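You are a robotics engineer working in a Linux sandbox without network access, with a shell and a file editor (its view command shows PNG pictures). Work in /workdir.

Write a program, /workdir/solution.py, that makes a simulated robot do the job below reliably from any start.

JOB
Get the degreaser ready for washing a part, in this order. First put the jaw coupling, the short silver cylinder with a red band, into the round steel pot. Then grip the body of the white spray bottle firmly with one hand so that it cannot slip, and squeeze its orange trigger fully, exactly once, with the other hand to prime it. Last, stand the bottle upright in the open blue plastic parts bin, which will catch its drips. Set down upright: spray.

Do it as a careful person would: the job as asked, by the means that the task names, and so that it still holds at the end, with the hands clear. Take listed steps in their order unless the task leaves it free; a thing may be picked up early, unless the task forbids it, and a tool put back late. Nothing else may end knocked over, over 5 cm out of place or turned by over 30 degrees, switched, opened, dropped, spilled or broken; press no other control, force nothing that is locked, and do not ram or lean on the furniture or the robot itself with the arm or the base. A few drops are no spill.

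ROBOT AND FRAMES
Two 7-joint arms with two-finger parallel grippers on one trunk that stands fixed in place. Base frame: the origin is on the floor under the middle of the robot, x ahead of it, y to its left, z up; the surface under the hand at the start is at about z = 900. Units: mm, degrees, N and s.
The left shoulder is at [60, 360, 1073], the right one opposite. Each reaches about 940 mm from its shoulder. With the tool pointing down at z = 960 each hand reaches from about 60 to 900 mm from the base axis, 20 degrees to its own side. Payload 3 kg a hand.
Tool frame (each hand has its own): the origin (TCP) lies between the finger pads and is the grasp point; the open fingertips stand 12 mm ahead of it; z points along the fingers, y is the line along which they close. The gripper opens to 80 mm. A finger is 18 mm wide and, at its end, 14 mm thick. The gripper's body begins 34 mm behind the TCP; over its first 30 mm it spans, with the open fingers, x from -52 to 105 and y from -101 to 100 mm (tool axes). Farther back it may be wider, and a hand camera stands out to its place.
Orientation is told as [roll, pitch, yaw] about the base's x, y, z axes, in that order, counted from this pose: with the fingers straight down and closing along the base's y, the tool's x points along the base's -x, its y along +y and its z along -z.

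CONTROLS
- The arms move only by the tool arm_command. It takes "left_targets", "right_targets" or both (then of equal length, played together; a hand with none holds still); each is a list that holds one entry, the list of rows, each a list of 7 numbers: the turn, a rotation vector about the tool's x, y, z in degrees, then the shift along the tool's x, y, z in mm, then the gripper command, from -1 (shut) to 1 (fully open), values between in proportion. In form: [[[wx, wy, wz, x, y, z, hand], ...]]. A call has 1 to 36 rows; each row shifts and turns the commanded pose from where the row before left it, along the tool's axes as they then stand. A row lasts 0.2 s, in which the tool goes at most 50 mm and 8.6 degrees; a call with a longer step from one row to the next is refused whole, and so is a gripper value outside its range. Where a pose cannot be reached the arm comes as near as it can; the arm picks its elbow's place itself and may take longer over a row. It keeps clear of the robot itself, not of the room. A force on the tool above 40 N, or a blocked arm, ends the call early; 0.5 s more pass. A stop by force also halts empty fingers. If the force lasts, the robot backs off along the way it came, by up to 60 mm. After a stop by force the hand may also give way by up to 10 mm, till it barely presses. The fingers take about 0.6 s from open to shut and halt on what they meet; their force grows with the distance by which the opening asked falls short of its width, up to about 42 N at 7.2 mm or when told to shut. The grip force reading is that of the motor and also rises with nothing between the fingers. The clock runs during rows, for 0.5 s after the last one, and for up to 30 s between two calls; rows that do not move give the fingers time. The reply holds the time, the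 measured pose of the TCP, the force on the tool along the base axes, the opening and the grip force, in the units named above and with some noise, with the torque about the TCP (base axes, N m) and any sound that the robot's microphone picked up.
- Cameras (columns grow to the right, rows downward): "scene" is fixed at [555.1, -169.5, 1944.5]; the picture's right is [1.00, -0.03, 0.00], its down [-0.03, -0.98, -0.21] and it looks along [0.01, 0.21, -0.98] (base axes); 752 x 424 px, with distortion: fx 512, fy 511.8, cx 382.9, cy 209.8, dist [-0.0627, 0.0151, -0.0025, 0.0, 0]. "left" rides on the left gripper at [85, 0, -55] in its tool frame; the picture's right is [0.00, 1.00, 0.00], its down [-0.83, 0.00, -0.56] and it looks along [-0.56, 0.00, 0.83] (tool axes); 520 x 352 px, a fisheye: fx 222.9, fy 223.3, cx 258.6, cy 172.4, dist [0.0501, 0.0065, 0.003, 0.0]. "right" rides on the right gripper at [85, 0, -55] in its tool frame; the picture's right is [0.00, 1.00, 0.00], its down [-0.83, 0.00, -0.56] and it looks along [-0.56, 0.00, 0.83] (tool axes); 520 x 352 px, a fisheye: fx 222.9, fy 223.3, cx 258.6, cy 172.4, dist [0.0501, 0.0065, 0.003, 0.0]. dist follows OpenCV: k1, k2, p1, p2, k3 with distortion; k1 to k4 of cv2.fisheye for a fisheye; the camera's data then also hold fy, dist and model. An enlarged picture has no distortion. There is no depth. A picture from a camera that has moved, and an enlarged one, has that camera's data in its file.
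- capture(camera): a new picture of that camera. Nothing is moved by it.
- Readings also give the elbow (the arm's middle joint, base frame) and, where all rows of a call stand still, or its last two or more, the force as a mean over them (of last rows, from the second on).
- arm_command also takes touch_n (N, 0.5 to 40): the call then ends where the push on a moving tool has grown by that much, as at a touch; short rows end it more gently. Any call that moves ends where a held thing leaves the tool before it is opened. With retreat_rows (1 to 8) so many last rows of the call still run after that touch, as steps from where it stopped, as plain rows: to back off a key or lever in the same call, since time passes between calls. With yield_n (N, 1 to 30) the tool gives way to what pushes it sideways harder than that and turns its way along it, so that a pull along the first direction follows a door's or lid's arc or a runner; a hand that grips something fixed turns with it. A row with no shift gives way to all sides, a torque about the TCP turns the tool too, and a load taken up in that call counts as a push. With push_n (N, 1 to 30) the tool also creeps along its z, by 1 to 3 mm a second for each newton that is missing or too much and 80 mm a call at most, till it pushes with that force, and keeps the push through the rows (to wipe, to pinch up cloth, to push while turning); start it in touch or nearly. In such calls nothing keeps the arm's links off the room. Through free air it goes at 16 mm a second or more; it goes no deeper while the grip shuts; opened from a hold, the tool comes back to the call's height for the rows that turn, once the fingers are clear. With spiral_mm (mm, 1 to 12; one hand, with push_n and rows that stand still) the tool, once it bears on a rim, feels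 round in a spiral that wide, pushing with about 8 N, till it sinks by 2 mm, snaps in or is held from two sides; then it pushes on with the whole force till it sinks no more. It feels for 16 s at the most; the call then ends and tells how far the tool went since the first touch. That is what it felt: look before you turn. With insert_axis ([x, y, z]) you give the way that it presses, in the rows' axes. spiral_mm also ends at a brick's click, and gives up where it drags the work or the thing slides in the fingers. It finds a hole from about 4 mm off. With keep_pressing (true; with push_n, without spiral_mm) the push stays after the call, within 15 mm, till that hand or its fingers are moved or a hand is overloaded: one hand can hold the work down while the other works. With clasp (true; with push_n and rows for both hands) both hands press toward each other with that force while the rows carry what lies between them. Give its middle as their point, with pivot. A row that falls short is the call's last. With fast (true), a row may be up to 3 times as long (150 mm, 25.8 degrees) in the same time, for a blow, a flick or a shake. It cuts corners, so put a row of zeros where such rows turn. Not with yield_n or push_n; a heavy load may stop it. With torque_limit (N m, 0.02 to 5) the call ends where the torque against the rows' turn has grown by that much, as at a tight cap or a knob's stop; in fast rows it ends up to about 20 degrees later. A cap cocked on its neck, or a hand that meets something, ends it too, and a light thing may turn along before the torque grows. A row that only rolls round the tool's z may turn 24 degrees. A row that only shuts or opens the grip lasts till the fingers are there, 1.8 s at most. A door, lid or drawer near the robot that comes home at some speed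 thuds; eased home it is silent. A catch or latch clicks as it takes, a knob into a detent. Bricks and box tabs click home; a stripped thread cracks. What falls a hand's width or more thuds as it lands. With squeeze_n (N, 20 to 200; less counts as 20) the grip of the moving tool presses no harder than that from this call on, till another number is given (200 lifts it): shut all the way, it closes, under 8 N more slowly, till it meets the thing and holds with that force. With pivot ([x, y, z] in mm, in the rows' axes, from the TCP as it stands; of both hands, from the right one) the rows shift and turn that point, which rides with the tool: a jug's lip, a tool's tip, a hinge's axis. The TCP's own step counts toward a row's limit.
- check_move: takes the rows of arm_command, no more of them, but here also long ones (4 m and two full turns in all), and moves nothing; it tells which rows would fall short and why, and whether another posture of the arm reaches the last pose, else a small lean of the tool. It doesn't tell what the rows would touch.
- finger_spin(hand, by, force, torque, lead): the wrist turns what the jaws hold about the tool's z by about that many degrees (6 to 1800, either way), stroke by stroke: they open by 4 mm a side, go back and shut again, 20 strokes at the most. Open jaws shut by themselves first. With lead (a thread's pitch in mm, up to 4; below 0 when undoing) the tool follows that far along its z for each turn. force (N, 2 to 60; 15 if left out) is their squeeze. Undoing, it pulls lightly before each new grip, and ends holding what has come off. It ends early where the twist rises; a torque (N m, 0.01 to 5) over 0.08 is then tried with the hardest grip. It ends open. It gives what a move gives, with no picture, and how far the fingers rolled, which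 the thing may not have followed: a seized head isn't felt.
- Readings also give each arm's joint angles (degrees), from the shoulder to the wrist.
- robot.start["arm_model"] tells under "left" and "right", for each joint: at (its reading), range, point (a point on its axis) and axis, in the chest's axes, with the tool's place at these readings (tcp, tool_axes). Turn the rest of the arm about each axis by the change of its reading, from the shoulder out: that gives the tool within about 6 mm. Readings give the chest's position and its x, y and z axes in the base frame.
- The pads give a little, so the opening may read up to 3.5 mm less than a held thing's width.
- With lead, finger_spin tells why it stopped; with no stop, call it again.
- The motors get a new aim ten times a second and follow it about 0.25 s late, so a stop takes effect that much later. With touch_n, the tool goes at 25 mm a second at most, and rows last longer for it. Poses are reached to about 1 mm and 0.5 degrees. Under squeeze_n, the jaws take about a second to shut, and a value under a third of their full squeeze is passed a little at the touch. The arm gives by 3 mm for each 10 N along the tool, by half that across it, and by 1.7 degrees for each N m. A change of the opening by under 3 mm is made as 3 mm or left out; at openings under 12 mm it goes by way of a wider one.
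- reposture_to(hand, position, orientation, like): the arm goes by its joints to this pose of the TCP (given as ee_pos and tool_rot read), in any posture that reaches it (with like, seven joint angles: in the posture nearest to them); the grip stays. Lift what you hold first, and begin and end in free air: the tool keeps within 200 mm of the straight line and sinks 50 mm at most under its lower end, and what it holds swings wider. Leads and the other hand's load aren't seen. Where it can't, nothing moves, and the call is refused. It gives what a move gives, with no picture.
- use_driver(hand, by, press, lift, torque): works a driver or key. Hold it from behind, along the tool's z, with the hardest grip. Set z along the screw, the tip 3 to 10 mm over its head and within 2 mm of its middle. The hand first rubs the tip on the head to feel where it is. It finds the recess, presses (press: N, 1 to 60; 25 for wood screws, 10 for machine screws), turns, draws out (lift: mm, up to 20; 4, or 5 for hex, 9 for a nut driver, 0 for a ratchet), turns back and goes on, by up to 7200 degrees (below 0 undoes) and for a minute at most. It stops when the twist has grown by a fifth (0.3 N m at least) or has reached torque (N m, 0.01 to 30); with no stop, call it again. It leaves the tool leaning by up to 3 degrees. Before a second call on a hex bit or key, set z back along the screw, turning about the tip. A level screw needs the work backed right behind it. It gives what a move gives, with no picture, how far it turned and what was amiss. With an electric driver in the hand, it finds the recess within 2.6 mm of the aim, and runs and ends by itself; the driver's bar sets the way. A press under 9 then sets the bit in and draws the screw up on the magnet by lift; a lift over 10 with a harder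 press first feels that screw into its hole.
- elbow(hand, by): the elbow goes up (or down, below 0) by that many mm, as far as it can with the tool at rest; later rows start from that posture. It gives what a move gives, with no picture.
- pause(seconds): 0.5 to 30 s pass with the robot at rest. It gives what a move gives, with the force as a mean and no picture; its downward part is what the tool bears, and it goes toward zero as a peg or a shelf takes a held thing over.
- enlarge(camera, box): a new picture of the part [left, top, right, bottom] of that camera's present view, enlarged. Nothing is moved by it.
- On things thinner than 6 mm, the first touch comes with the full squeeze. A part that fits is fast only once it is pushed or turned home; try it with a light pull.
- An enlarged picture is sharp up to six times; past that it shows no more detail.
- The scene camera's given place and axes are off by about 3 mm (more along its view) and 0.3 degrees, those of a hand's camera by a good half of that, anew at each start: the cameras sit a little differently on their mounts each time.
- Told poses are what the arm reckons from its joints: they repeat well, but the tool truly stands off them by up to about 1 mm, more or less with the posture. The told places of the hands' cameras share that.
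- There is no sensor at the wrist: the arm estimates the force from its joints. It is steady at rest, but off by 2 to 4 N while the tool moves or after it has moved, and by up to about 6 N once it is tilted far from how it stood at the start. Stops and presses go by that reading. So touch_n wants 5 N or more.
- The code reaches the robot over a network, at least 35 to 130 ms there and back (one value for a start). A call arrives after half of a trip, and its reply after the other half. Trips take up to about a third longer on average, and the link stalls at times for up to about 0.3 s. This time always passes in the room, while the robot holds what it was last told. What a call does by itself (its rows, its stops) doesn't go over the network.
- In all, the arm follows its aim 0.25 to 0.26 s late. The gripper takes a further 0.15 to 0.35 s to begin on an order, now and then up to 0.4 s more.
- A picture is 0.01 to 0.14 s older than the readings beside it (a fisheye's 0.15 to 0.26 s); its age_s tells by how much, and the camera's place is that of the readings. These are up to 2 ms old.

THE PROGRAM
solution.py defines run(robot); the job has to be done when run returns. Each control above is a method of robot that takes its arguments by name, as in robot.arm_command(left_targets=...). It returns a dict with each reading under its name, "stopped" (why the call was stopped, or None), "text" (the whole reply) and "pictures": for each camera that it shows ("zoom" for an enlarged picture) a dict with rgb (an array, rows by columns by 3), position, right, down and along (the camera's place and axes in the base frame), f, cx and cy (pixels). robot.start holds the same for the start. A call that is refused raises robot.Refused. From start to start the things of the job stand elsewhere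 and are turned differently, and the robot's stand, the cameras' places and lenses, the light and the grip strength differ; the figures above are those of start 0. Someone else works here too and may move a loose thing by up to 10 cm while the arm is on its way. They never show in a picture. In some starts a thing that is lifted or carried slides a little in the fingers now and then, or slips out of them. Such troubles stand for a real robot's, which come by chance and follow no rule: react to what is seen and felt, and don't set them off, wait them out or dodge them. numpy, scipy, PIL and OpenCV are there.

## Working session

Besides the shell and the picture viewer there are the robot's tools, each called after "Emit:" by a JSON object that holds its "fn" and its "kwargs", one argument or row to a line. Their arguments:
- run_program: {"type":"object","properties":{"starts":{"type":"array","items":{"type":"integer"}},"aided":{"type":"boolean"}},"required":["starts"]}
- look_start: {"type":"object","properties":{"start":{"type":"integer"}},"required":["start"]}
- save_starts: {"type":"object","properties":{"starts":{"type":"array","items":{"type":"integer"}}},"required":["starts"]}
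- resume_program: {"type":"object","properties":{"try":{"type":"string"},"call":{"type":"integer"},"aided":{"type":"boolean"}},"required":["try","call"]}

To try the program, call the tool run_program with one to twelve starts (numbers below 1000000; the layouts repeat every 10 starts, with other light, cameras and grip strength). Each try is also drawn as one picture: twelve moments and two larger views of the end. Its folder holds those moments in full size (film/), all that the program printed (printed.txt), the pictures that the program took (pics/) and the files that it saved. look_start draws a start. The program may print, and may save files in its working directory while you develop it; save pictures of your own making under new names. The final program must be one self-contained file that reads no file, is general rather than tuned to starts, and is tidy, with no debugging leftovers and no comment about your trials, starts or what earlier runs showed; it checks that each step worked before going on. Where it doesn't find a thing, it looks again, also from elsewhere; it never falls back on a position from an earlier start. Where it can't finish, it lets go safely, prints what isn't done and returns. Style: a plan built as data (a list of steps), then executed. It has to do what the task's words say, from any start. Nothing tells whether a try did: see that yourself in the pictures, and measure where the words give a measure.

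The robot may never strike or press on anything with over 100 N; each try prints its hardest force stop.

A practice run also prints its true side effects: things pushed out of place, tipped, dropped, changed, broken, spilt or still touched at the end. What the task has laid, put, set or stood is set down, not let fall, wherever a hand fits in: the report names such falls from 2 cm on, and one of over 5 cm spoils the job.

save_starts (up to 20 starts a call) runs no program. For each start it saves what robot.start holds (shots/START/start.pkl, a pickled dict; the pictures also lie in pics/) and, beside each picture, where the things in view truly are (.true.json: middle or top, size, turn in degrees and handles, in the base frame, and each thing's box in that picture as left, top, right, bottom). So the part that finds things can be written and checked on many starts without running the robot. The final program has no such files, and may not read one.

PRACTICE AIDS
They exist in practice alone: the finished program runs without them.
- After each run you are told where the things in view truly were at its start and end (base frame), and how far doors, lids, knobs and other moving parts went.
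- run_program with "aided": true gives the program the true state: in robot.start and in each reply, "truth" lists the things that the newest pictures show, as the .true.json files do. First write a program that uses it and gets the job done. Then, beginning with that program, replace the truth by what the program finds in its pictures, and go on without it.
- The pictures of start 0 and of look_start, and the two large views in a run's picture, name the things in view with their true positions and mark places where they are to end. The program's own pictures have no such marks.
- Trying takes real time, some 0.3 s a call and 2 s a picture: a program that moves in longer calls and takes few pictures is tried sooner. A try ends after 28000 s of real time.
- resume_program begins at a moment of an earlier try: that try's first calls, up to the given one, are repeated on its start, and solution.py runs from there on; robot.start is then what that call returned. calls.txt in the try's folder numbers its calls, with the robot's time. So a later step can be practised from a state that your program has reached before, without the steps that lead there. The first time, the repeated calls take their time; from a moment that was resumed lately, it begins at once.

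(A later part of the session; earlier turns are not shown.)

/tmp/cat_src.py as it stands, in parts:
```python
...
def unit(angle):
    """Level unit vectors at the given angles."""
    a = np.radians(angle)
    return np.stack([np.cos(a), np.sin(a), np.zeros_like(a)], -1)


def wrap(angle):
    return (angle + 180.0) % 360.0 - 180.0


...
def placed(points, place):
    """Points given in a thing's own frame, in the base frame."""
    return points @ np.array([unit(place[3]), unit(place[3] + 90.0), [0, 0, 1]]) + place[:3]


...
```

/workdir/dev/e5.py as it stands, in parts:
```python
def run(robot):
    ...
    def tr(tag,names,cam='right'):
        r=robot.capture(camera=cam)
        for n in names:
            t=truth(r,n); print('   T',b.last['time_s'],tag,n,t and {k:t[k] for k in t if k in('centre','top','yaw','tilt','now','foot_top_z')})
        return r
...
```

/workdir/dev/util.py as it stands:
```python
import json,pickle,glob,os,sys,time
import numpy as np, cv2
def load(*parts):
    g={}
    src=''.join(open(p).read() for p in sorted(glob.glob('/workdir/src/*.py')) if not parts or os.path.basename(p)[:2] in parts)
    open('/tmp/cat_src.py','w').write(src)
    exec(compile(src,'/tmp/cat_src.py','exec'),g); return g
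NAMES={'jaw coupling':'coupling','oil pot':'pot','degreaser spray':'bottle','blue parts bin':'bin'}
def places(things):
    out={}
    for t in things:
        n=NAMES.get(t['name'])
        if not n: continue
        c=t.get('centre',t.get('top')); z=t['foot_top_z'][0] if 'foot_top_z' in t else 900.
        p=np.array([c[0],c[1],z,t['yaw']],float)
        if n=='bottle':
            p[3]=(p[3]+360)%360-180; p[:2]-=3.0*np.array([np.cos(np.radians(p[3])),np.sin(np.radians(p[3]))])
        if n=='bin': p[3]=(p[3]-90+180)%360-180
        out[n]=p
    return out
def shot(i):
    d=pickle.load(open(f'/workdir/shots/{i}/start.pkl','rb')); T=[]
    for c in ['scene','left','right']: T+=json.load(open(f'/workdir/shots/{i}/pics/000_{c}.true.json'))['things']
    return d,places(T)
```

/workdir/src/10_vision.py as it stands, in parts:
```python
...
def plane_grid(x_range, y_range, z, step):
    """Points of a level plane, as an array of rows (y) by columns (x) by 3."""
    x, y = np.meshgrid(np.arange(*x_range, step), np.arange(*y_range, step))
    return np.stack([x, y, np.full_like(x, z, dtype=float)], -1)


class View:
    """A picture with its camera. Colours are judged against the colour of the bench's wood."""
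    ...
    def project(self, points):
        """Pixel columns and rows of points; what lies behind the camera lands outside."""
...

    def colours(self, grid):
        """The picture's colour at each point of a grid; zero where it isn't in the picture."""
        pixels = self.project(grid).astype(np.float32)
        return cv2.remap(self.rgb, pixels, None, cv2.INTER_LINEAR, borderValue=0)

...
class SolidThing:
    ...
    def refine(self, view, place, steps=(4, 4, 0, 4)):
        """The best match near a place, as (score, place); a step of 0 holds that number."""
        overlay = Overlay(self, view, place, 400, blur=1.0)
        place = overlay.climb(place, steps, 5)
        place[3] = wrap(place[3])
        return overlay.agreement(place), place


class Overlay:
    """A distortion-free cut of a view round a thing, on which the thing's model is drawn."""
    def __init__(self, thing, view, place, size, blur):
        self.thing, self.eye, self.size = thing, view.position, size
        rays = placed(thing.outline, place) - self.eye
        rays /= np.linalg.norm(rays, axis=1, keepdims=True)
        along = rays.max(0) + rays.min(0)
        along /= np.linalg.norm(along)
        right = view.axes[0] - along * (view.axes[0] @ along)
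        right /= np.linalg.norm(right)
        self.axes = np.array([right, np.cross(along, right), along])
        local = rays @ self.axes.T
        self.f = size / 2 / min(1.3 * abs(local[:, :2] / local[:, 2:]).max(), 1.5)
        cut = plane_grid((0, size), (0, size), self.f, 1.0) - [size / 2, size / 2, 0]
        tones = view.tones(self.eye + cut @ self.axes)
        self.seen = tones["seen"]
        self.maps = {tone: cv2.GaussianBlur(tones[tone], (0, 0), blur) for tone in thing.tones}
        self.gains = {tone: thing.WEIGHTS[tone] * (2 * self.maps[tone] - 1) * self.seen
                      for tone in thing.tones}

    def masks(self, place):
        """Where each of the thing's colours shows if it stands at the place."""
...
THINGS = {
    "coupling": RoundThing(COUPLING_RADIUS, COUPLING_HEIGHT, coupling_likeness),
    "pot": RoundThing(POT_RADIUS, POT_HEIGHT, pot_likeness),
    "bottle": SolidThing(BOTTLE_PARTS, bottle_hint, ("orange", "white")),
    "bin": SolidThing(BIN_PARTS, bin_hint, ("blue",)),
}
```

Emit:
{"fn": "run_program", "kwargs": {
  "starts": [9,0,4,19],
  "aided": true
}}

```text
start 9: the program ran to its end; ended at 31 s after 22 calls; force stops 0; side effects: none; picture: runs/008_start9/film.png
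truly, at the start (base frame, mm): jaw coupling middle [770.0, -253.0, 928.0], turned -48.0 degrees; oil pot middle [469.0, 163.0, 940.0], turned 77.0 degrees; degreaser spray middle [706.0, -118.0, 1035.0], turned -170.0 degrees; degreaser spray trigger middle [743.0, -111.0, 1125.0], turned to -0.0 degrees (shut 0.0, open 20.0); blue parts bin top [675.0, 209.0, 904.0], turned -15.0 degrees; belt pulley middle [600.0, -253.0, 915.0], turned -93.0 degrees; blue parts bin middle [675.0, 209.0, 945.0], turned -15.0 degrees; sponge middle [370.0, -270.0, 916.0]; housing blank middle [350.0, 170.0, 915.0], turned -93.0 degrees; hand file middle [750.0, -550.0, 911.0], turned -93.0 degrees; housing blank middle [350.0, -70.0, 915.0], turned -79.0 degrees; housing blank middle [350.0, 50.0, 915.0], turned -86.0 degrees
truly, at the end (base frame, mm): jaw coupling middle [469.0, 162.0, 934.0], turned -49.0 degrees; oil pot middle [469.0, 163.0, 940.0], turned 76.0 degrees; degreaser spray middle [706.0, -118.0, 1035.0], turned -170.0 degrees; degreaser spray trigger middle [743.0, -111.0, 1125.0], turned to -0.0 degrees (shut 0.0, open 20.0); blue parts bin top [675.0, 209.0, 904.0], turned -15.0 degrees; housing blank middle [350.0, 170.0, 915.0], turned -93.0 degrees; housing blank middle [350.0, 50.0, 915.0], turned -86.0 degrees; blue parts bin middle [675.0, 209.0, 945.0], turned -15.0 degrees; housing blank middle [350.0, -70.0, 915.0], turned -79.0 degrees
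truly, parts that move: degreaser spray trigger turns from 0 (shut) to 20 (open) degrees: -0 at the start, -0 to -0 on the way, -0 at the end

start 0: the program ran to its end; ended at 57 s after 55 calls; force stops 0; side effects: none; picture: runs/008_start0/film.png
truly, at the start (base frame, mm): jaw coupling middle [775.0, -229.0, 928.0], turned 113.0 degrees; oil pot middle [574.0, 49.0, 940.0], turned -29.0 degrees; degreaser spray middle [752.0, 116.0, 1035.0], turned 1.0 degrees; degreaser spray trigger middle [715.0, 115.0, 1125.0], turned to -0.0 degrees (shut 0.0, open 20.0); blue parts bin top [635.0, 256.0, 904.0], turned -98.0 degrees; blue parts bin middle [635.0, 256.0, 945.0], turned -98.0 degrees; belt pulley middle [591.0, -320.0, 915.0], turned -93.0 degrees; sponge middle [420.0, -220.0, 916.0]; housing blank middle [400.0, 220.0, 915.0], turned -93.0 degrees; housing blank middle [400.0, 100.0, 915.0], turned -86.0 degrees; housing blank middle [400.0, -20.0, 915.0], turned -79.0 degrees; bow shackle middle [520.0, -506.0, 910.0], turned -86.0 degrees
truly, at the end (base frame, mm): jaw coupling middle [789.0, -229.0, 928.0], turned 90.0 degrees; oil pot middle [574.0, 49.0, 940.0], turned -29.0 degrees; degreaser spray middle [752.0, 116.0, 1035.0], turned 1.0 degrees; degreaser spray trigger middle [715.0, 115.0, 1125.0], turned to -0.0 degrees (shut 0.0, open 20.0); blue parts bin top [635.0, 256.0, 904.0], turned -98.0 degrees; housing blank middle [400.0, 100.0, 915.0], turned -86.0 degrees; housing blank middle [400.0, -20.0, 915.0], turned -79.0 degrees; blue parts bin middle [635.0, 256.0, 945.0], turned -98.0 degrees; housing blank middle [400.0, 220.0, 915.0], turned -93.0 degrees; sponge middle [420.0, -220.0, 916.0];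 belt pulley middle [591.0, -320.0, 915.0], turned -93.0 degrees
truly, parts that move: degreaser spray trigger turns from 0 (shut) to 20 (open) degrees: -0 at the start, -0 to -0 on the way, -0 at the end

start 4: the program ran to its end; ended at 31 s after 22 calls; force stops 0; side effects: oil pot was pushed out of place; oil pot is still touched; picture: runs/008_start4/film.png
truly, at the start (base frame, mm): jaw coupling middle [713.0, -268.0, 928.0], turned -34.0 degrees; oil pot middle [631.0, -39.0, 940.0], turned -26.0 degrees; degreaser spray middle [792.0, -142.0, 1035.0], turned -75.0 degrees; degreaser spray trigger middle [783.0, -106.0, 1125.0], turned to -0.0 degrees (shut 0.0, open 20.0); blue parts bin top [849.0, 167.0, 904.0], turned 77.0 degrees; belt pulley middle [600.0, -399.0, 915.0], turned -93.0 degrees; sponge middle [370.0, -220.0, 916.0]; bow shackle middle [470.0, -506.0, 910.0], turned -86.0 degrees; blue parts bin middle [849.0, 167.0, 945.0], turned 77.0 degrees; hand file middle [750.0, -500.0, 911.0], turned -93.0 degrees
truly, at the end (base frame, mm): jaw coupling middle [629.0, -39.0, 1038.0], turned -32.0 degrees; oil pot middle [631.0, -38.0, 1044.0], turned -27.0 degrees; degreaser spray middle [792.0, -142.0, 1035.0], turned -75.0 degrees; degreaser spray trigger middle [783.0, -106.0, 1125.0], turned to -0.0 degrees (shut 0.0, open 20.0); blue parts bin top [849.0, 167.0, 904.0], turned 77.0 degrees; housing blank middle [350.0, -20.0, 915.0], turned -79.0 degrees; blue parts bin middle [849.0, 167.0, 945.0], turned 77.0 degrees; housing blank middle [350.0, 100.0, 915.0], turned -86.0 degrees; sponge middle [370.0, -220.0, 916.0]; shop rag middle [970.0, 6.0, 901.0], its own corners [[839.0, 66.0, 901.0],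 [839.0, 63.0, 903.0], [1099.0, 62.0, 903.0], [1100.0, 64.0, 901.0]], 52% lying open; belt pulley middle [600.0, -399.0, 915.0], turned -93.0 degrees; housing blank middle [350.0, 220.0, 915.0], turned -93.0 degrees
truly, parts that move: degreaser spray trigger turns from 0 (shut) to 20 (open) degrees: -0 at the start, -0 to -0 on the way, -0 at the end

start 19: the program ran to its end; ended at 31 s after 27 calls; force stops 0; side effects: degreaser tipped; picture: runs/008_start19/film.png
truly, at the start (base frame, mm): jaw coupling middle [770.0, -253.0, 928.0], turned -48.0 degrees; oil pot middle [469.0, 163.0, 940.0], turned 77.0 degrees; degreaser spray middle [706.0, -118.0, 1035.0], turned -170.0 degrees; degreaser spray trigger middle [743.0, -111.0, 1125.0], turned to -0.0 degrees (shut 0.0, open 20.0); blue parts bin top [675.0, 209.0, 904.0], turned -15.0 degrees; blue parts bin middle [675.0, 209.0, 945.0], turned -15.0 degrees; belt pulley middle [600.0, -253.0, 915.0], turned -93.0 degrees; housing blank middle [350.0, 170.0, 915.0], turned -93.0 degrees; sponge middle [370.0, -270.0, 916.0]; housing blank middle [350.0, 50.0, 915.0], turned -86.0 degrees; housing blank middle [350.0, -70.0, 915.0], turned -79.0 degrees
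truly, at the end (base frame, mm): jaw coupling middle [469.0, 162.0, 934.0], turned -49.0 degrees; oil pot middle [469.0, 163.0, 940.0], turned 76.0 degrees; degreaser spray middle [659.0, 73.0, 949.0], turned -164.0 degrees; degreaser spray trigger middle [669.0, 169.0, 964.0], turned to -0.0 degrees (shut 0.0, open 20.0); blue parts bin top [673.0, 230.0, 904.0], turned -15.0 degrees; housing blank middle [350.0, 170.0, 915.0], turned -93.0 degrees; housing blank middle [350.0, 50.0, 915.0], turned -86.0 degrees; blue parts bin middle [673.0, 230.0, 945.0], turned -15.0 degrees; housing blank middle [350.0, -70.0, 915.0], turned -79.0 degrees
truly, parts that move: degreaser spray trigger turns from 0 (shut) to 20 (open) degrees: -0 at the start, -0 to -0 on the way, -0 at the end
```

```bash
cd /workdir; for s in 9 0 4 19; do echo == $s; grep -v '^move' runs/008_start$s/log.txt | sed -e "s/'centre': //; s/'foot_top_z'/z/" | cut -c1-170; done
```

```text
== 9
   T 8.3 above jaw coupling {[770.0, -253.0, 928.0], 'yaw': -48.0, 'tilt': 0, z: [900.0, 956.0]}
   T 10.1 at coupling jaw coupling {[770.0, -253.0, 928.0], 'yaw': -48.0, 'tilt': 0, z: [900.0, 956.0]}
grip right -1 53.4 42.9 [-0.8, -0.6, 1.8] None
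53.4 42.8
   T 14.7 lifted jaw coupling {[770.0, -252.0, 1031.0], 'yaw': -48.0, 'tilt': 0, z: [1003.0, 1059.0]}
   T 21.6 over pot jaw coupling {[468.0, 163.0, 1032.0], 'yaw': -48.0, 'tilt': 0, z: [1004.0, 1060.0]}
   T 21.6 over pot oil pot {[469.0, 163.0, 940.0], 'yaw': 77.0, 'tilt': 0, z: [900.0, 980.0]}
   T 23.0 in rim jaw coupling {[469.0, 163.0, 973.0], 'yaw': -48.0, 'tilt': 0, z: [945.0, 1001.0]}
   T 23.0 in rim oil pot {[469.0, 163.0, 940.0], 'yaw': 77.0, 'tilt': 0, z: [900.0, 980.0]}
stopped stopped in row 15 (right hand): the force on the tool changed by as much as was asked; the commanded pose now lies on the row's line, as far along as the tool got
[469.0, 163.1, 975.3] [1.0, 1.0, -5.6]
   T 26.7 down jaw coupling {[469.0, 163.0, 948.0], 'yaw': -48.0, 'tilt': 0, z: [920.0, 976.0]}
   T 26.7 down oil pot {[469.0, 163.0, 940.0], 'yaw': 77.0, 'tilt': 0, z: [900.0, 980.0]}
grip right 0.375 55.2 0.1 [2.2, 1.0, 0.4] None

   T 28.8 open jaw coupling {[469.0, 162.0, 934.0], 'yaw': -49.0, 'tilt': 0, z: [906.0, 962.0]}
   T 28.8 open oil pot {[469.0, 163.0, 940.0], 'yaw': 76.0, 'tilt': 0, z: [900.0, 980.0]}
   T 31.0 up jaw coupling {[469.0, 162.0, 934.0], 'yaw': -49.0, 'tilt': 0, z: [906.0, 962.0]}
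   T 31.0 up oil pot {[469.0, 163.0, 940.0], 'yaw': 76.0, 'tilt': 0, z: [900.0, 980.0]}
== 0
   T 7.6 above jaw coupling {[775.0, -229.0, 928.0], 'yaw': 113.0, 'tilt': 0, z: [900.0, 956.0]}
   T 9.3 at coupling jaw coupling {[775.0, -229.0, 928.0], 'yaw': 113.0, 'tilt': 0, z: [900.0, 956.0]}
grip right -1 38.0 42.5 [0.1, -0.5, 1.0] None
38.0 41.9
   T 12.6 lifted jaw coupling {[774.0, -229.0, 1032.0], 'yaw': 90.0, 'tilt': 0, z: [1004.0, 1060.0]}

grip right 1 79.3 0.1 [-0.8, 0.1, 0.5] None
   T 16.1 above jaw coupling {[775.0, -229.0, 928.0], 'yaw': 90.0, 'tilt': 0, z: [900.0, 956.0]}
   T 17.7 at coupling jaw coupling {[775.0, -229.0, 928.0], 'yaw': 90.0, 'tilt': 0, z: [900.0, 956.0]}
grip right -1 38.0 42.1 [-2.5, -1.4, 1.0] None
38.0 41.9
   T 20.9 lifted jaw coupling {[776.0, -230.0, 1032.0], 'yaw': 90.0, 'tilt': 0, z: [1004.0, 1060.0]}

grip right 1 79.8 0.1 [-0.9, -0.6, -0.2] None
   T 24.3 above jaw coupling {[778.0, -229.0, 928.0], 'yaw': 90.0, 'tilt': 0, z: [900.0, 956.0]}
   T 25.1 above jaw coupling {[778.0, -229.0, 928.0], 'yaw': 90.0, 'tilt': 0, z: [900.0, 956.0]}
   T 26.9 at coupling jaw coupling {[778.0, -229.0, 928.0], 'yaw': 90.0, 'tilt': 0, z: [900.0, 956.0]}
grip right -1 38.0 41.9 [-0.6, -0.1, 0.2] None
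38.0 41.6
   T 30.1 lifted jaw coupling {[777.0, -229.0, 1033.0], 'yaw': 90.0, 'tilt': 0, z: [1005.0, 1061.0]}

grip right 1 80.1 0.1 [-0.9, -1.0, 0.1] None
   T 32.9 above jaw coupling {[799.0, -229.0, 928.0], 'yaw': 90.0, 'tilt': 0, z: [900.0, 956.0]}
   T 33.8 above jaw coupling {[799.0, -229.0, 928.0], 'yaw': 90.0, 'tilt': 0, z: [900.0, 956.0]}
   T 35.4 at coupling jaw coupling {[799.0, -229.0, 928.0], 'yaw': 90.0, 'tilt': 0, z: [900.0, 956.0]}
grip right -1 38.0 42.7 [-0.2, -0.1, -0.2] None
38.0 42.3
   T 39.1 lifted jaw coupling {[801.0, -230.0, 1032.0], 'yaw': 91.0, 'tilt': 0, z: [1004.0, 1060.0]}
, 1.0]]
grip right 1 80.1 0.0 [-0.7, -1.0, -0.3] None
   T 49.2 over pot jaw coupling {[789.0, -229.0, 928.0], 'yaw': 90.0, 'tilt': 0, z: [900.0, 956.0]}
   T 49.2 over pot oil pot {[574.0, 49.0, 940.0], 'yaw': -29.0, 'tilt': 0, z: [900.0, 980.0]}
   T 50.5 in rim jaw coupling {[789.0, -229.0, 928.0], 'yaw': 90.0, 'tilt': 0, z: [900.0, 956.0]}
   T 50.5 in rim oil pot {[574.0, 49.0, 940.0], 'yaw': -29.0, 'tilt': 0, z: [900.0, 980.0]}
stopped stopped in row 7 (right hand): the force on the tool changed by as much as was asked; the commanded pose now lies on the row's line, as far along as the tool got
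[574.3, 49.0, 992.4] [-1.0, -0.7, 1.4]
   T 52.4 down jaw coupling {[789.0, -229.0, 928.0], 'yaw': 90.0, 'tilt': 0, z: [900.0, 956.0]}
   T 52.4 down oil pot {[574.0, 49.0, 940.0], 'yaw': -29.0, 'tilt': 0, z: [900.0, 980.0]}
grip right 0.375 55.1 0.1 [-0.7, -0.8, 0.9] None

   T 54.0 open jaw coupling {[789.0, -229.0, 928.0], 'yaw': 90.0, 'tilt': 0, z: [900.0, 956.0]}
   T 54.0 open oil pot {[574.0, 49.0, 940.0], 'yaw': -29.0, 'tilt': 0, z: [900.0, 980.0]}
   T 56.6 up jaw coupling {[789.0, -229.0, 928.0], 'yaw': 90.0, 'tilt': 0, z: [900.0, 956.0]}
   T 56.6 up oil pot {[574.0, 49.0, 940.0], 'yaw': -29.0, 'tilt': 0, z: [900.0, 980.0]}
== 4
   T 8.4 above jaw coupling {[713.0, -268.0, 928.0], 'yaw': -34.0, 'tilt': 0, z: [900.0, 956.0]}
   T 10.8 at coupling jaw coupling {[713.0, -268.0, 928.0], 'yaw': -34.0, 'tilt': 0, z: [900.0, 956.0]}
grip right -1 52.4 43.2 [-1.7, -0.2, 1.7] None
52.4 43.3
   T 14.8 lifted jaw coupling {[712.0, -267.0, 1033.0], 'yaw': -33.0, 'tilt': 0, z: [1005.0, 1061.0]}
   T 20.7 over pot jaw coupling {[630.0, -39.0, 1034.0], 'yaw': -34.0, 'tilt': 0, z: [1006.0, 1062.0]}
   T 20.7 over pot oil pot {[631.0, -39.0, 940.0], 'yaw': -26.0, 'tilt': 0, z: [900.0, 980.0]}
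   T 22.9 in rim jaw coupling {[629.0, -38.0, 974.0], 'yaw': -33.0, 'tilt': 0, z: [945.0, 1002.0]}
   T 22.9 in rim oil pot {[631.0, -39.0, 940.0], 'yaw': -26.0, 'tilt': 0, z: [900.0, 980.0]}
stopped stopped in row 19 (right hand): the force on the tool changed by as much as was asked; the commanded pose now lies on the row's line, as far along as the tool got
[631.3, -39.2, 972.5] [-0.7, -0.2, -2.6]
   T 27.3 down jaw coupling {[630.0, -39.0, 946.0], 'yaw': -33.0, 'tilt': 0, z: [918.0, 974.0]}
   T 27.3 down oil pot {[631.0, -39.0, 940.0], 'yaw': -27.0, 'tilt': 0, z: [900.0, 980.0]}
grip right 0.375 53.3 0.1 [-0.6, 0.4, 1.7] None

   T 28.6 open jaw coupling {[630.0, -39.0, 934.0], 'yaw': -31.0, 'tilt': 0, z: [906.0, 962.0]}
   T 28.6 open oil pot {[632.0, -38.0, 940.0], 'yaw': -27.0, 'tilt': 0, z: [900.0, 980.0]}
   T 30.8 up jaw coupling {[629.0, -39.0, 1038.0], 'yaw': -32.0, 'tilt': 0, z: [1010.0, 1066.0]}
   T 30.8 up oil pot {[631.0, -38.0, 1044.0], 'yaw': -27.0, 'tilt': 0, z: [1004.0, 1084.0]}
== 19
   T 7.2 above jaw coupling {[770.0, -253.0, 928.0], 'yaw': -48.0, 'tilt': 0, z: [900.0, 956.0]}
   T 8.8 at coupling jaw coupling {[710.0, -223.0, 928.0], 'yaw': -48.0, 'tilt': 0, z: [900.0, 956.0]}
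   T 11.3 above jaw coupling {[710.0, -223.0, 928.0], 'yaw': -48.0, 'tilt': 0, z: [900.0, 956.0]}
   T 12.9 at coupling jaw coupling {[710.0, -223.0, 928.0], 'yaw': -48.0, 'tilt': 0, z: [900.0, 956.0]}
grip right -1 53.4 33.9 [-1.0, -0.8, 0.2] None
53.4 34.2
   T 16.6 lifted jaw coupling {[711.0, -222.0, 1033.0], 'yaw': -48.0, 'tilt': 0, z: [1005.0, 1061.0]}
   T 22.1 over pot jaw coupling {[469.0, 163.0, 1032.0], 'yaw': -48.0, 'tilt': 0, z: [1004.0, 1060.0]}
   T 22.1 over pot oil pot {[469.0, 163.0, 940.0], 'yaw': 77.0, 'tilt': 0, z: [900.0, 980.0]}
   T 23.3 in rim jaw coupling {[469.0, 163.0, 974.0], 'yaw': -48.0, 'tilt': 0, z: [946.0, 1002.0]}
   T 23.3 in rim oil pot {[469.0, 163.0, 940.0], 'yaw': 77.0, 'tilt': 0, z: [900.0, 980.0]}
stopped stopped in row 16 (right hand): the force on the tool changed by as much as was asked; the commanded pose now lies on the row's line, as far along as the tool got
[469.3, 162.5, 974.4] [-0.4, 0.5, -3.9]
   T 27.2 down jaw coupling {[469.0, 162.0, 948.0], 'yaw': -48.0, 'tilt': 1, z: [919.0, 976.0]}
   T 27.2 down oil pot {[469.0, 163.0, 940.0], 'yaw': 77.0, 'tilt': 0, z: [900.0, 980.0]}
grip right 0.375 53.1 0.4 [0.2, 0.0, 1.7] None

   T 28.9 open jaw coupling {[469.0, 162.0, 934.0], 'yaw': -49.0, 'tilt': 0, z: [906.0, 962.0]}
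   T 28.9 open oil pot {[469.0, 163.0, 940.0], 'yaw': 77.0, 'tilt': 0, z: [900.0, 980.0]}
   T 31.1 up jaw coupling {[469.0, 162.0, 934.0], 'yaw': -49.0, 'tilt': 0, z: [906.0, 962.0]}
   T 31.1 up oil pot {[469.0, 163.0, 940.0], 'yaw': 76.0, 'tilt': 0, z: [900.0, 980.0]}
```

```bash
cd /workdir; ls runs/008_start0/pics | head -30; python -c "
import cv2,glob,pickle,numpy as np
f0=sorted(glob.glob('runs/008_start0/pics/*right.png')); f9=sorted(glob.glob('runs/008_start9/pics/*right.png'))
print(f0[:5],f9)
ims=[cv2.resize(cv2.imread(f)[60:260,160:360],None,fx=2.2,fy=2.2,interpolation=cv2.INTER_CUBIC) for f in f0[1:4]+f9[3:6]]
cv2.imwrite('/tmp/a.png',np.vstack([np.hstack(ims[:3]),np.hstack(ims[3:])]))
"; grep -h -A12 'jaw coupling' shots/0/pics/000_scene.true.json | head -40
```

```text
000_left.json
000_left.png
000_right.json
000_right.png
000_scene.json
000_scene.png
006_right.json
006_right.png
008_right.json
008_right.png
012_right.json
012_right.png
017_right.json
017_right.png
019_right.json
019_right.png
022_right.json
022_right.png
027_right.json
027_right.png
029_right.json
029_right.png
032_right.json
032_right.png
035_right.json
035_right.png
040_right.json
040_right.png
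042_right.json
042_right.png
['runs/008_start0/pics/000_right.png', 'runs/008_start0/pics/006_right.png', 'runs/008_start0/pics/008_right.png', 'runs/008_start0/pics/012_right.png', 'runs/008_start0/pics/017_right.png'] ['runs/008_start9/pics/000_right.png', 'runs/008_start9/pics/006_right.png', 'runs/008_start9/pics/008_right.png', 'runs/008_start9/pics/012_right.png', 'runs/008_start9/pics/017_right.png', 'runs/008_start9/pics/019_right.png', 'runs/008_start9/pics/022_right.png', 'runs/008_start9/pics/024_right.png', 'runs/008_start9/pics/026_right.png']
{"time_s": 0.0, "things": [{"name": "jaw coupling", "centre": [775.0, -229.0, 928.0], "size": [52.0, 52.0, 56.0], "yaw": 113.0, "tilt": 0, "foot_top_z": [900.0, 956.0], "box": [480, 333, 514, 364]}, {"name": "oil pot", "centre": [574.0, 49.0, 940.0], "size": [98.0, 93.0, 80.0], "yaw": -29.0, "tilt": 0, "foot_top_z": [900.0, 980.0], "box": [364, 180, 415, 231]}, {"name": "degreaser spray", "centre": [752.0, 116.0, 1035.0], "size": [111.0, 58.0, 270.0], "yaw": 1.0, "tilt": 0, "foot_top_z": [900.0, 1170.0], "box": [449, 129, 521, 193]}, {"name": "degreaser spray trigger", "centre": [715.0, 115.0, 1125.0], "handles": [[708.0, 115.0, 1120.0]], "moves": "turns", "axis": [0.02, -1.0, 0.0], "pivot": [719.0, 115.0, 1148.0], "now": -0.0, "shut_open": [0.0, 20.0], "box": [467, 144, 476, 153]}, {"name": "blue parts bin", "top": [635.0, 256.0, 904.0], "size": [120.0, 170.0], "yaw": -98.0}, {"name": "blue parts bin", "centre": [635.0, 256.0, 945.0], "size": [140.0, 200.0, 90.0], "yaw": -98.0, "tilt": 0, "foot_top_z": [900.0, 990.0], "box": [364, 67, 470, 154]}, {"name": "belt pulley", "centre": [591.0, -320.0, 915.0], "size": [84.0, 84.0, 30.0], "yaw": -93.0, "tilt": 0, "foot_top_z": [900.0, 930.0]}, {"name": "sponge", "centre": [420.0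, -220.0, 916.0], "corners": [[450.0, -265.0, 903.0], [450.0, -175.0, 903.0], [390.0, -175.0, 903.0], [390.0, -265.0, 929.0]], "top_z": 932.0, "box": [327, 323, 331, 337]}, {"name": "housing blank", "centre": [400.0, 220.0, 915.0], "size": [60.0, 60.0, 30.0], "yaw": -93.0, "tilt": 0, "foot_top_z": [900.0, 930.0], "box": [289, 118, 321, 151]}, {"name": "housing blank", "centre": [400.0, 100.0, 915.0], "size": [60.0, 60.0, 30.0], "yaw": -86.0, "tilt": 0, "foot_top_z": [900.0, 930.0], "box": [288, 172, 321, 206]}, {"name": "housing blank", "centre": [400.0, -20.0, 915.0], "size": [60.0, 60.0, 30.0], "yaw": -79.0, "tilt": 0, "foot_top_z": [900.0, 930.0], "box": [286, 228, 322, 264]}, {"name": "bow shackle", "centre": [520.0, -506.0, 910.0], "size": [104.0, 77.0, 23.0], "yaw": -86.0, "tilt": 3, "foot_top_z": [895.0, 924.0]}]}
```

View /tmp/a.png

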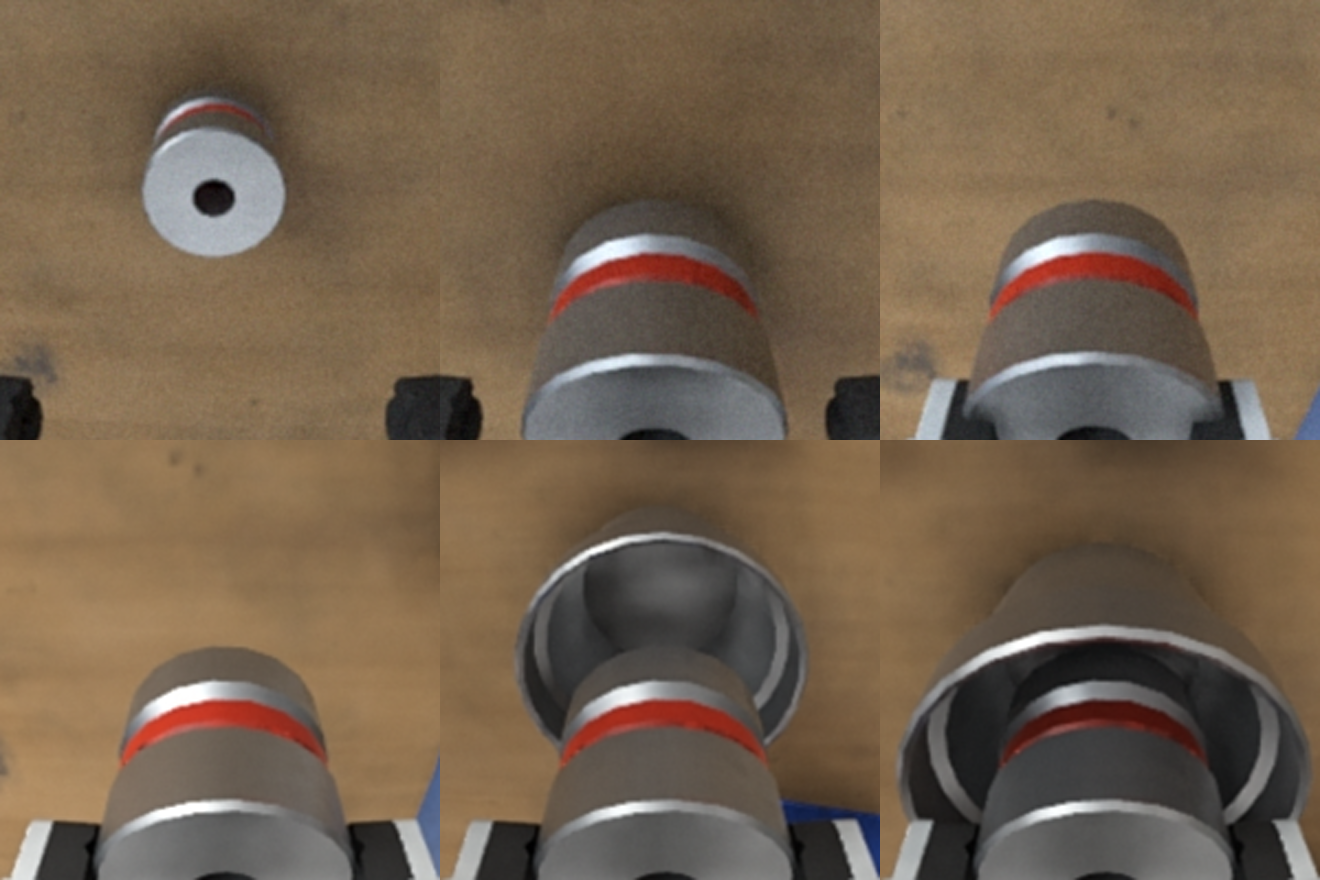

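View /workdir/runs/008_start19/film.png

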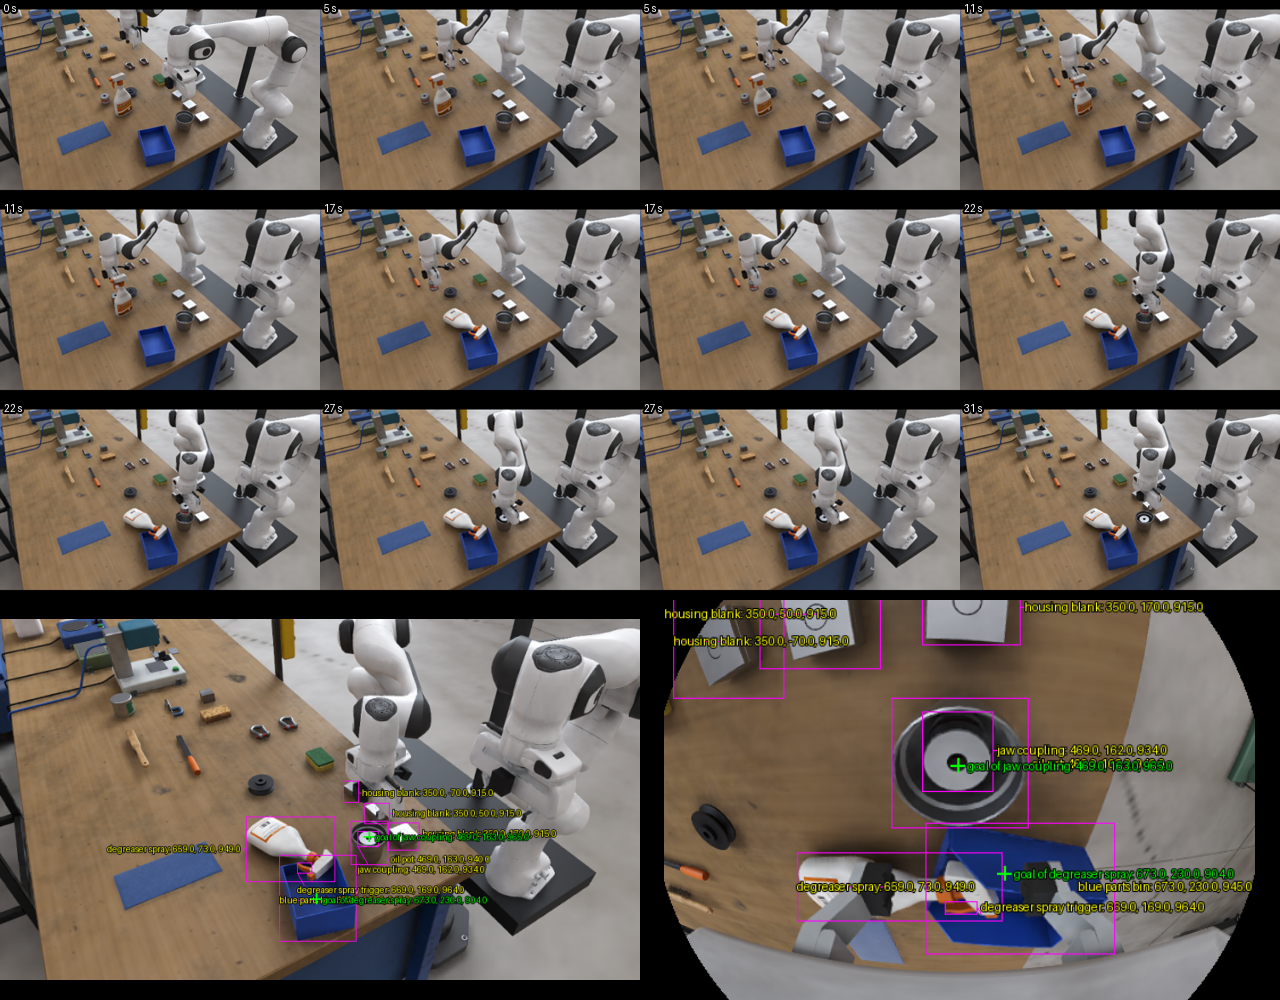

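```bash
cd /workdir; python dev/grips.py | cut -c1-150 | tail -15; python -c "
import cv2,glob,pickle,numpy as np
d='runs/006_start9/'
fs=sorted(glob.glob(d+'pics/*right.png'))
ims=[cv2.imread(fs[-1])]+[pickle.load(open(d+n+'.pkl','rb'))['pictures']['left']['rgb'][...,::-1] for n in ('pretrig','attrig','preneck','atneck','overbin')]
ims=[cv2.resize(np.ascontiguousarray(i[::-1,::-1]),None,fx=.85,fy=.85) for i in ims]
cv2.imwrite('/tmp/a.png',np.vstack([np.hstack(ims[:3]),np.hstack(ims[3:])]))
"
```

```text
trig 10 palm 17(collar) body 33(collar) box 28(head) cam 39(sh1) pad 7(tail) fing 6(tail)
trig 15 palm 16(collar) body 32(head) box 22(head) cam 47(sh1) pad 6(tail) fing 5(tail)
trig 20 palm 15(collar) body 28(head) box 17(head) cam 55(sh2) pad 4(tail) fing 3(tail)
body 25 80 -30 palm 4(sh1) body 20(sh1) box 16(sh1) cam 55(body) pad 12(body) fing 22(body)
body 25 90 -27 palm 5(sh1) body 21(sh1) box 17(sh1) cam 52(body) pad 12(body) fing 22(sh1)
body 25 100 -24 palm 7(sh1) body 23(sh1) box 19(sh2) cam 49(body) pad 11(body) fing 23(body)
body 25 110 -20 palm 7(sh1) body 23(sh1) box 20(sh2) cam 45(body) pad 12(body) fing 23(sh1)
body 30 80 -30 palm 2(sh1) body 17(sh1) box 11(sh2) cam 60(body) pad 12(body) fing 22(body)
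body 30 90 -27 palm 3(sh1) body 19(sh2) box 13(sh2) cam 57(body) pad 11(body) fing 22(sh1)
body 30 100 -24 palm 5(sh1) body 20(sh2) box 15(sh2) cam 54(body) pad 11(body) fing 23(body)
body 30 110 -20 palm 6(sh2) body 21(sh2) box 16(sh2) cam 50(body) pad 12(body) fing 23(sh1)
body 35 80 -30 palm 1(sh1) body 14(sh1) box 7(sh2) cam 63(body) pad 12(body) fing 22(body)
body 35 90 -27 palm 2(sh1) body 15(sh2) box 9(sh2) cam 60(body) pad 12(body) fing 22(sh1)
body 35 100 -24 palm 3(sh2) body 17(sh2) box 10(sh2) cam 57(body) pad 11(body) fing 23(body)
body 35 110 -20 palm 4(sh2) body 18(sh2) box 11(sh2) cam 53(body) pad 12(body) fing 23(sh1)
```

View /tmp/a.png

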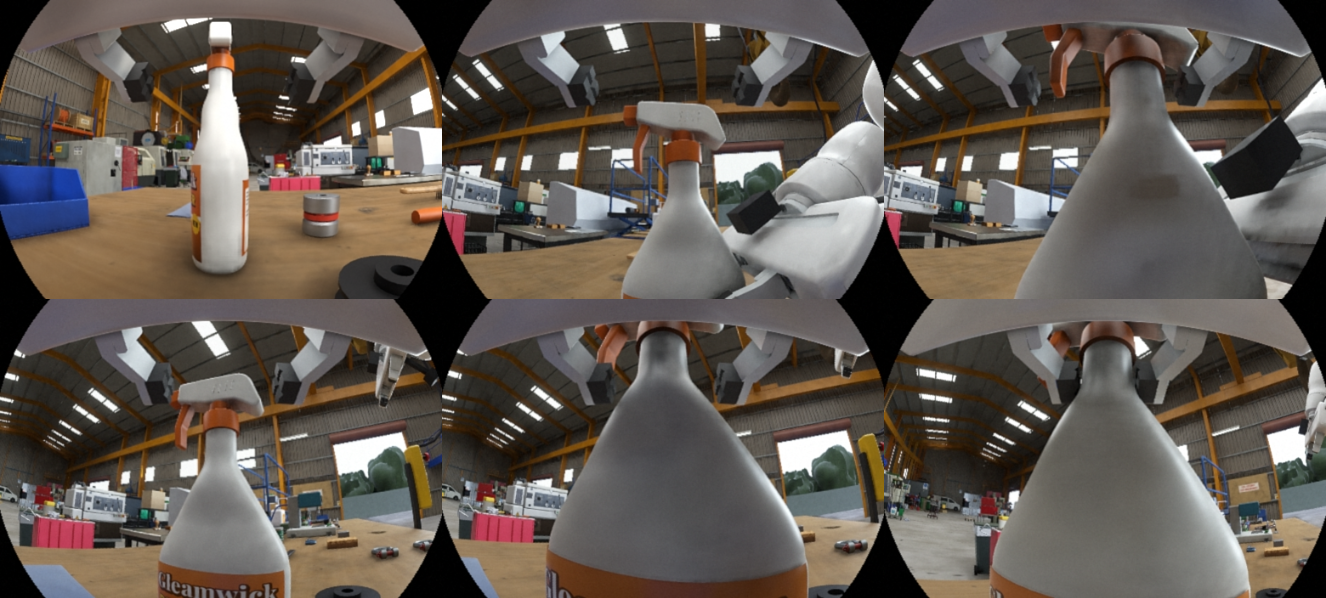

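```bash
cd /workdir; python - <<'EOF'
import re
p='src/10_vision.py'; s=open(p).read()
old=s[s.index('        rays = placed(thing.outline, place) - self.eye\n'):s.index('        along = rays.max(0)')]
new='''        outline = placed(thing.outline, place)
        shown = view.shows(outline)
        rays = (outline[shown] if shown.sum() > 3 else outline) - self.eye
        rays /= np.linalg.norm(rays, axis=1, keepdims=True)
'''
s=s.replace(old,new)
s=s.replace('''    def colours(self, grid):''','''    def shows(self, points):
        """Which of the points fall inside the picture."""
        pixels = self.project(points)
        return ((pixels >= 0) & (pixels < self.rgb.shape[1::-1])).all(-1)

    def colours(self, grid):''')
open(p,'w').write(s)
EOF
cat > dev/t_close.py <<'EOF'
import sys; sys.path.insert(0,'dev')
from util import *
g=load('00','10'); globals().update(g)
d='runs/006_start9/'; rng=np.random.default_rng(0); ims=[]
for n in ('pretrig','attrig','preneck','atneck','overbin'):
    r=pickle.load(open(d+n+'.pkl','rb')); T=places(r['truth'])['bottle']; v=View(r['pictures']['left'])
    for k in range(3):
        t=time.time(); s,p=THINGS['bottle'].refine(v,T+rng.normal(0,1,4)*[4,4,0,4]); R=np.array([unit(T[3]),unit(T[3]+90)])
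        print(n,round(s,2),'du,dv',np.round(R@(p-T)[:3],1),'dyaw',round(wrap(p[3]-T[3]),1),round(time.time()-t,2),v.wood)
    o=Overlay(THINGS['bottle'],v,T,400,1.0); cut=plane_grid((0,400),(0,400),o.f,1.0)-[200,200,0]; im=v.colours(o.eye+cut@o.axes).clip(0,255).astype(np.uint8)[...,::-1].copy()
    tm=(np.dstack([o.maps['white'],o.maps['label']*.5,o.maps['orange']])*255).astype(np.uint8)
    for m in o.masks(T).values(): cv2.drawContours(im,cv2.findContours(m,cv2.RETR_LIST,cv2.CHAIN_APPROX_NONE)[0],-1,(0,255,0),1)
    ims.append(cv2.resize(np.vstack([im[::-1,::-1],tm[::-1,::-1]]),None,fx=.7,fy=.7))
cv2.imwrite('/tmp/a.png',np.hstack(ims))
EOF
python dev/t_close.py
```

```text
pretrig 0.79 du,dv [ 0.6 -6.7] dyaw 2.4 0.15 [141.73438  116.78125   84.109375]
pretrig 0.79 du,dv [ 0.7 -6.8] dyaw 4.8 0.1 [141.73438  116.78125   84.109375]
pretrig 0.78 du,dv [ 0.1 -6.2] dyaw 2.2 0.09 [141.73438  116.78125   84.109375]
attrig 0.36 du,dv [ 0.1 -0.4] dyaw -1.2 0.12 [148.5044   122.944824  88.895996]
attrig 0.35 du,dv [-0.  -0.5] dyaw -1.8 0.11 [148.5044   122.944824  88.895996]
attrig 0.35 du,dv [ 0.4 -0.6] dyaw -2.6 0.1 [148.5044   122.944824  88.895996]
preneck 0.7 du,dv [ 1.5 -3.4] dyaw 3.6 0.12 [152.02051 126.94043  94.4707 ]
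preneck 0.7 du,dv [ 1.8 -4. ] dyaw 3.9 0.09 [152.02051 126.94043  94.4707 ]
preneck 0.7 du,dv [ 1.6 -4.4] dyaw 3.9 0.1 [152.02051 126.94043  94.4707 ]
atneck 0.32 du,dv [-1.3 -8.2] dyaw 8.7 0.11 [159.66992 135.12695 105.66797]
atneck 0.28 du,dv [ -5.9 -19. ] dyaw 7.4 0.11 [159.66992 135.12695 105.66797]
atneck 0.28 du,dv [ -5.7 -19.6] dyaw 7.1 0.12 [159.66992 135.12695 105.66797]
overbin 0.18 du,dv [ 0.3 -1.5] dyaw 1.2 0.12 [153.73389 128.02246  94.70117]
overbin 0.18 du,dv [ 0.3 -1.7] dyaw 1.6 0.09 [153.73389 128.02246  94.70117]
overbin 0.18 du,dv [ 0.4 -1.5] dyaw 0.6 0.1 [153.73389 128.02246  94.70117]
```

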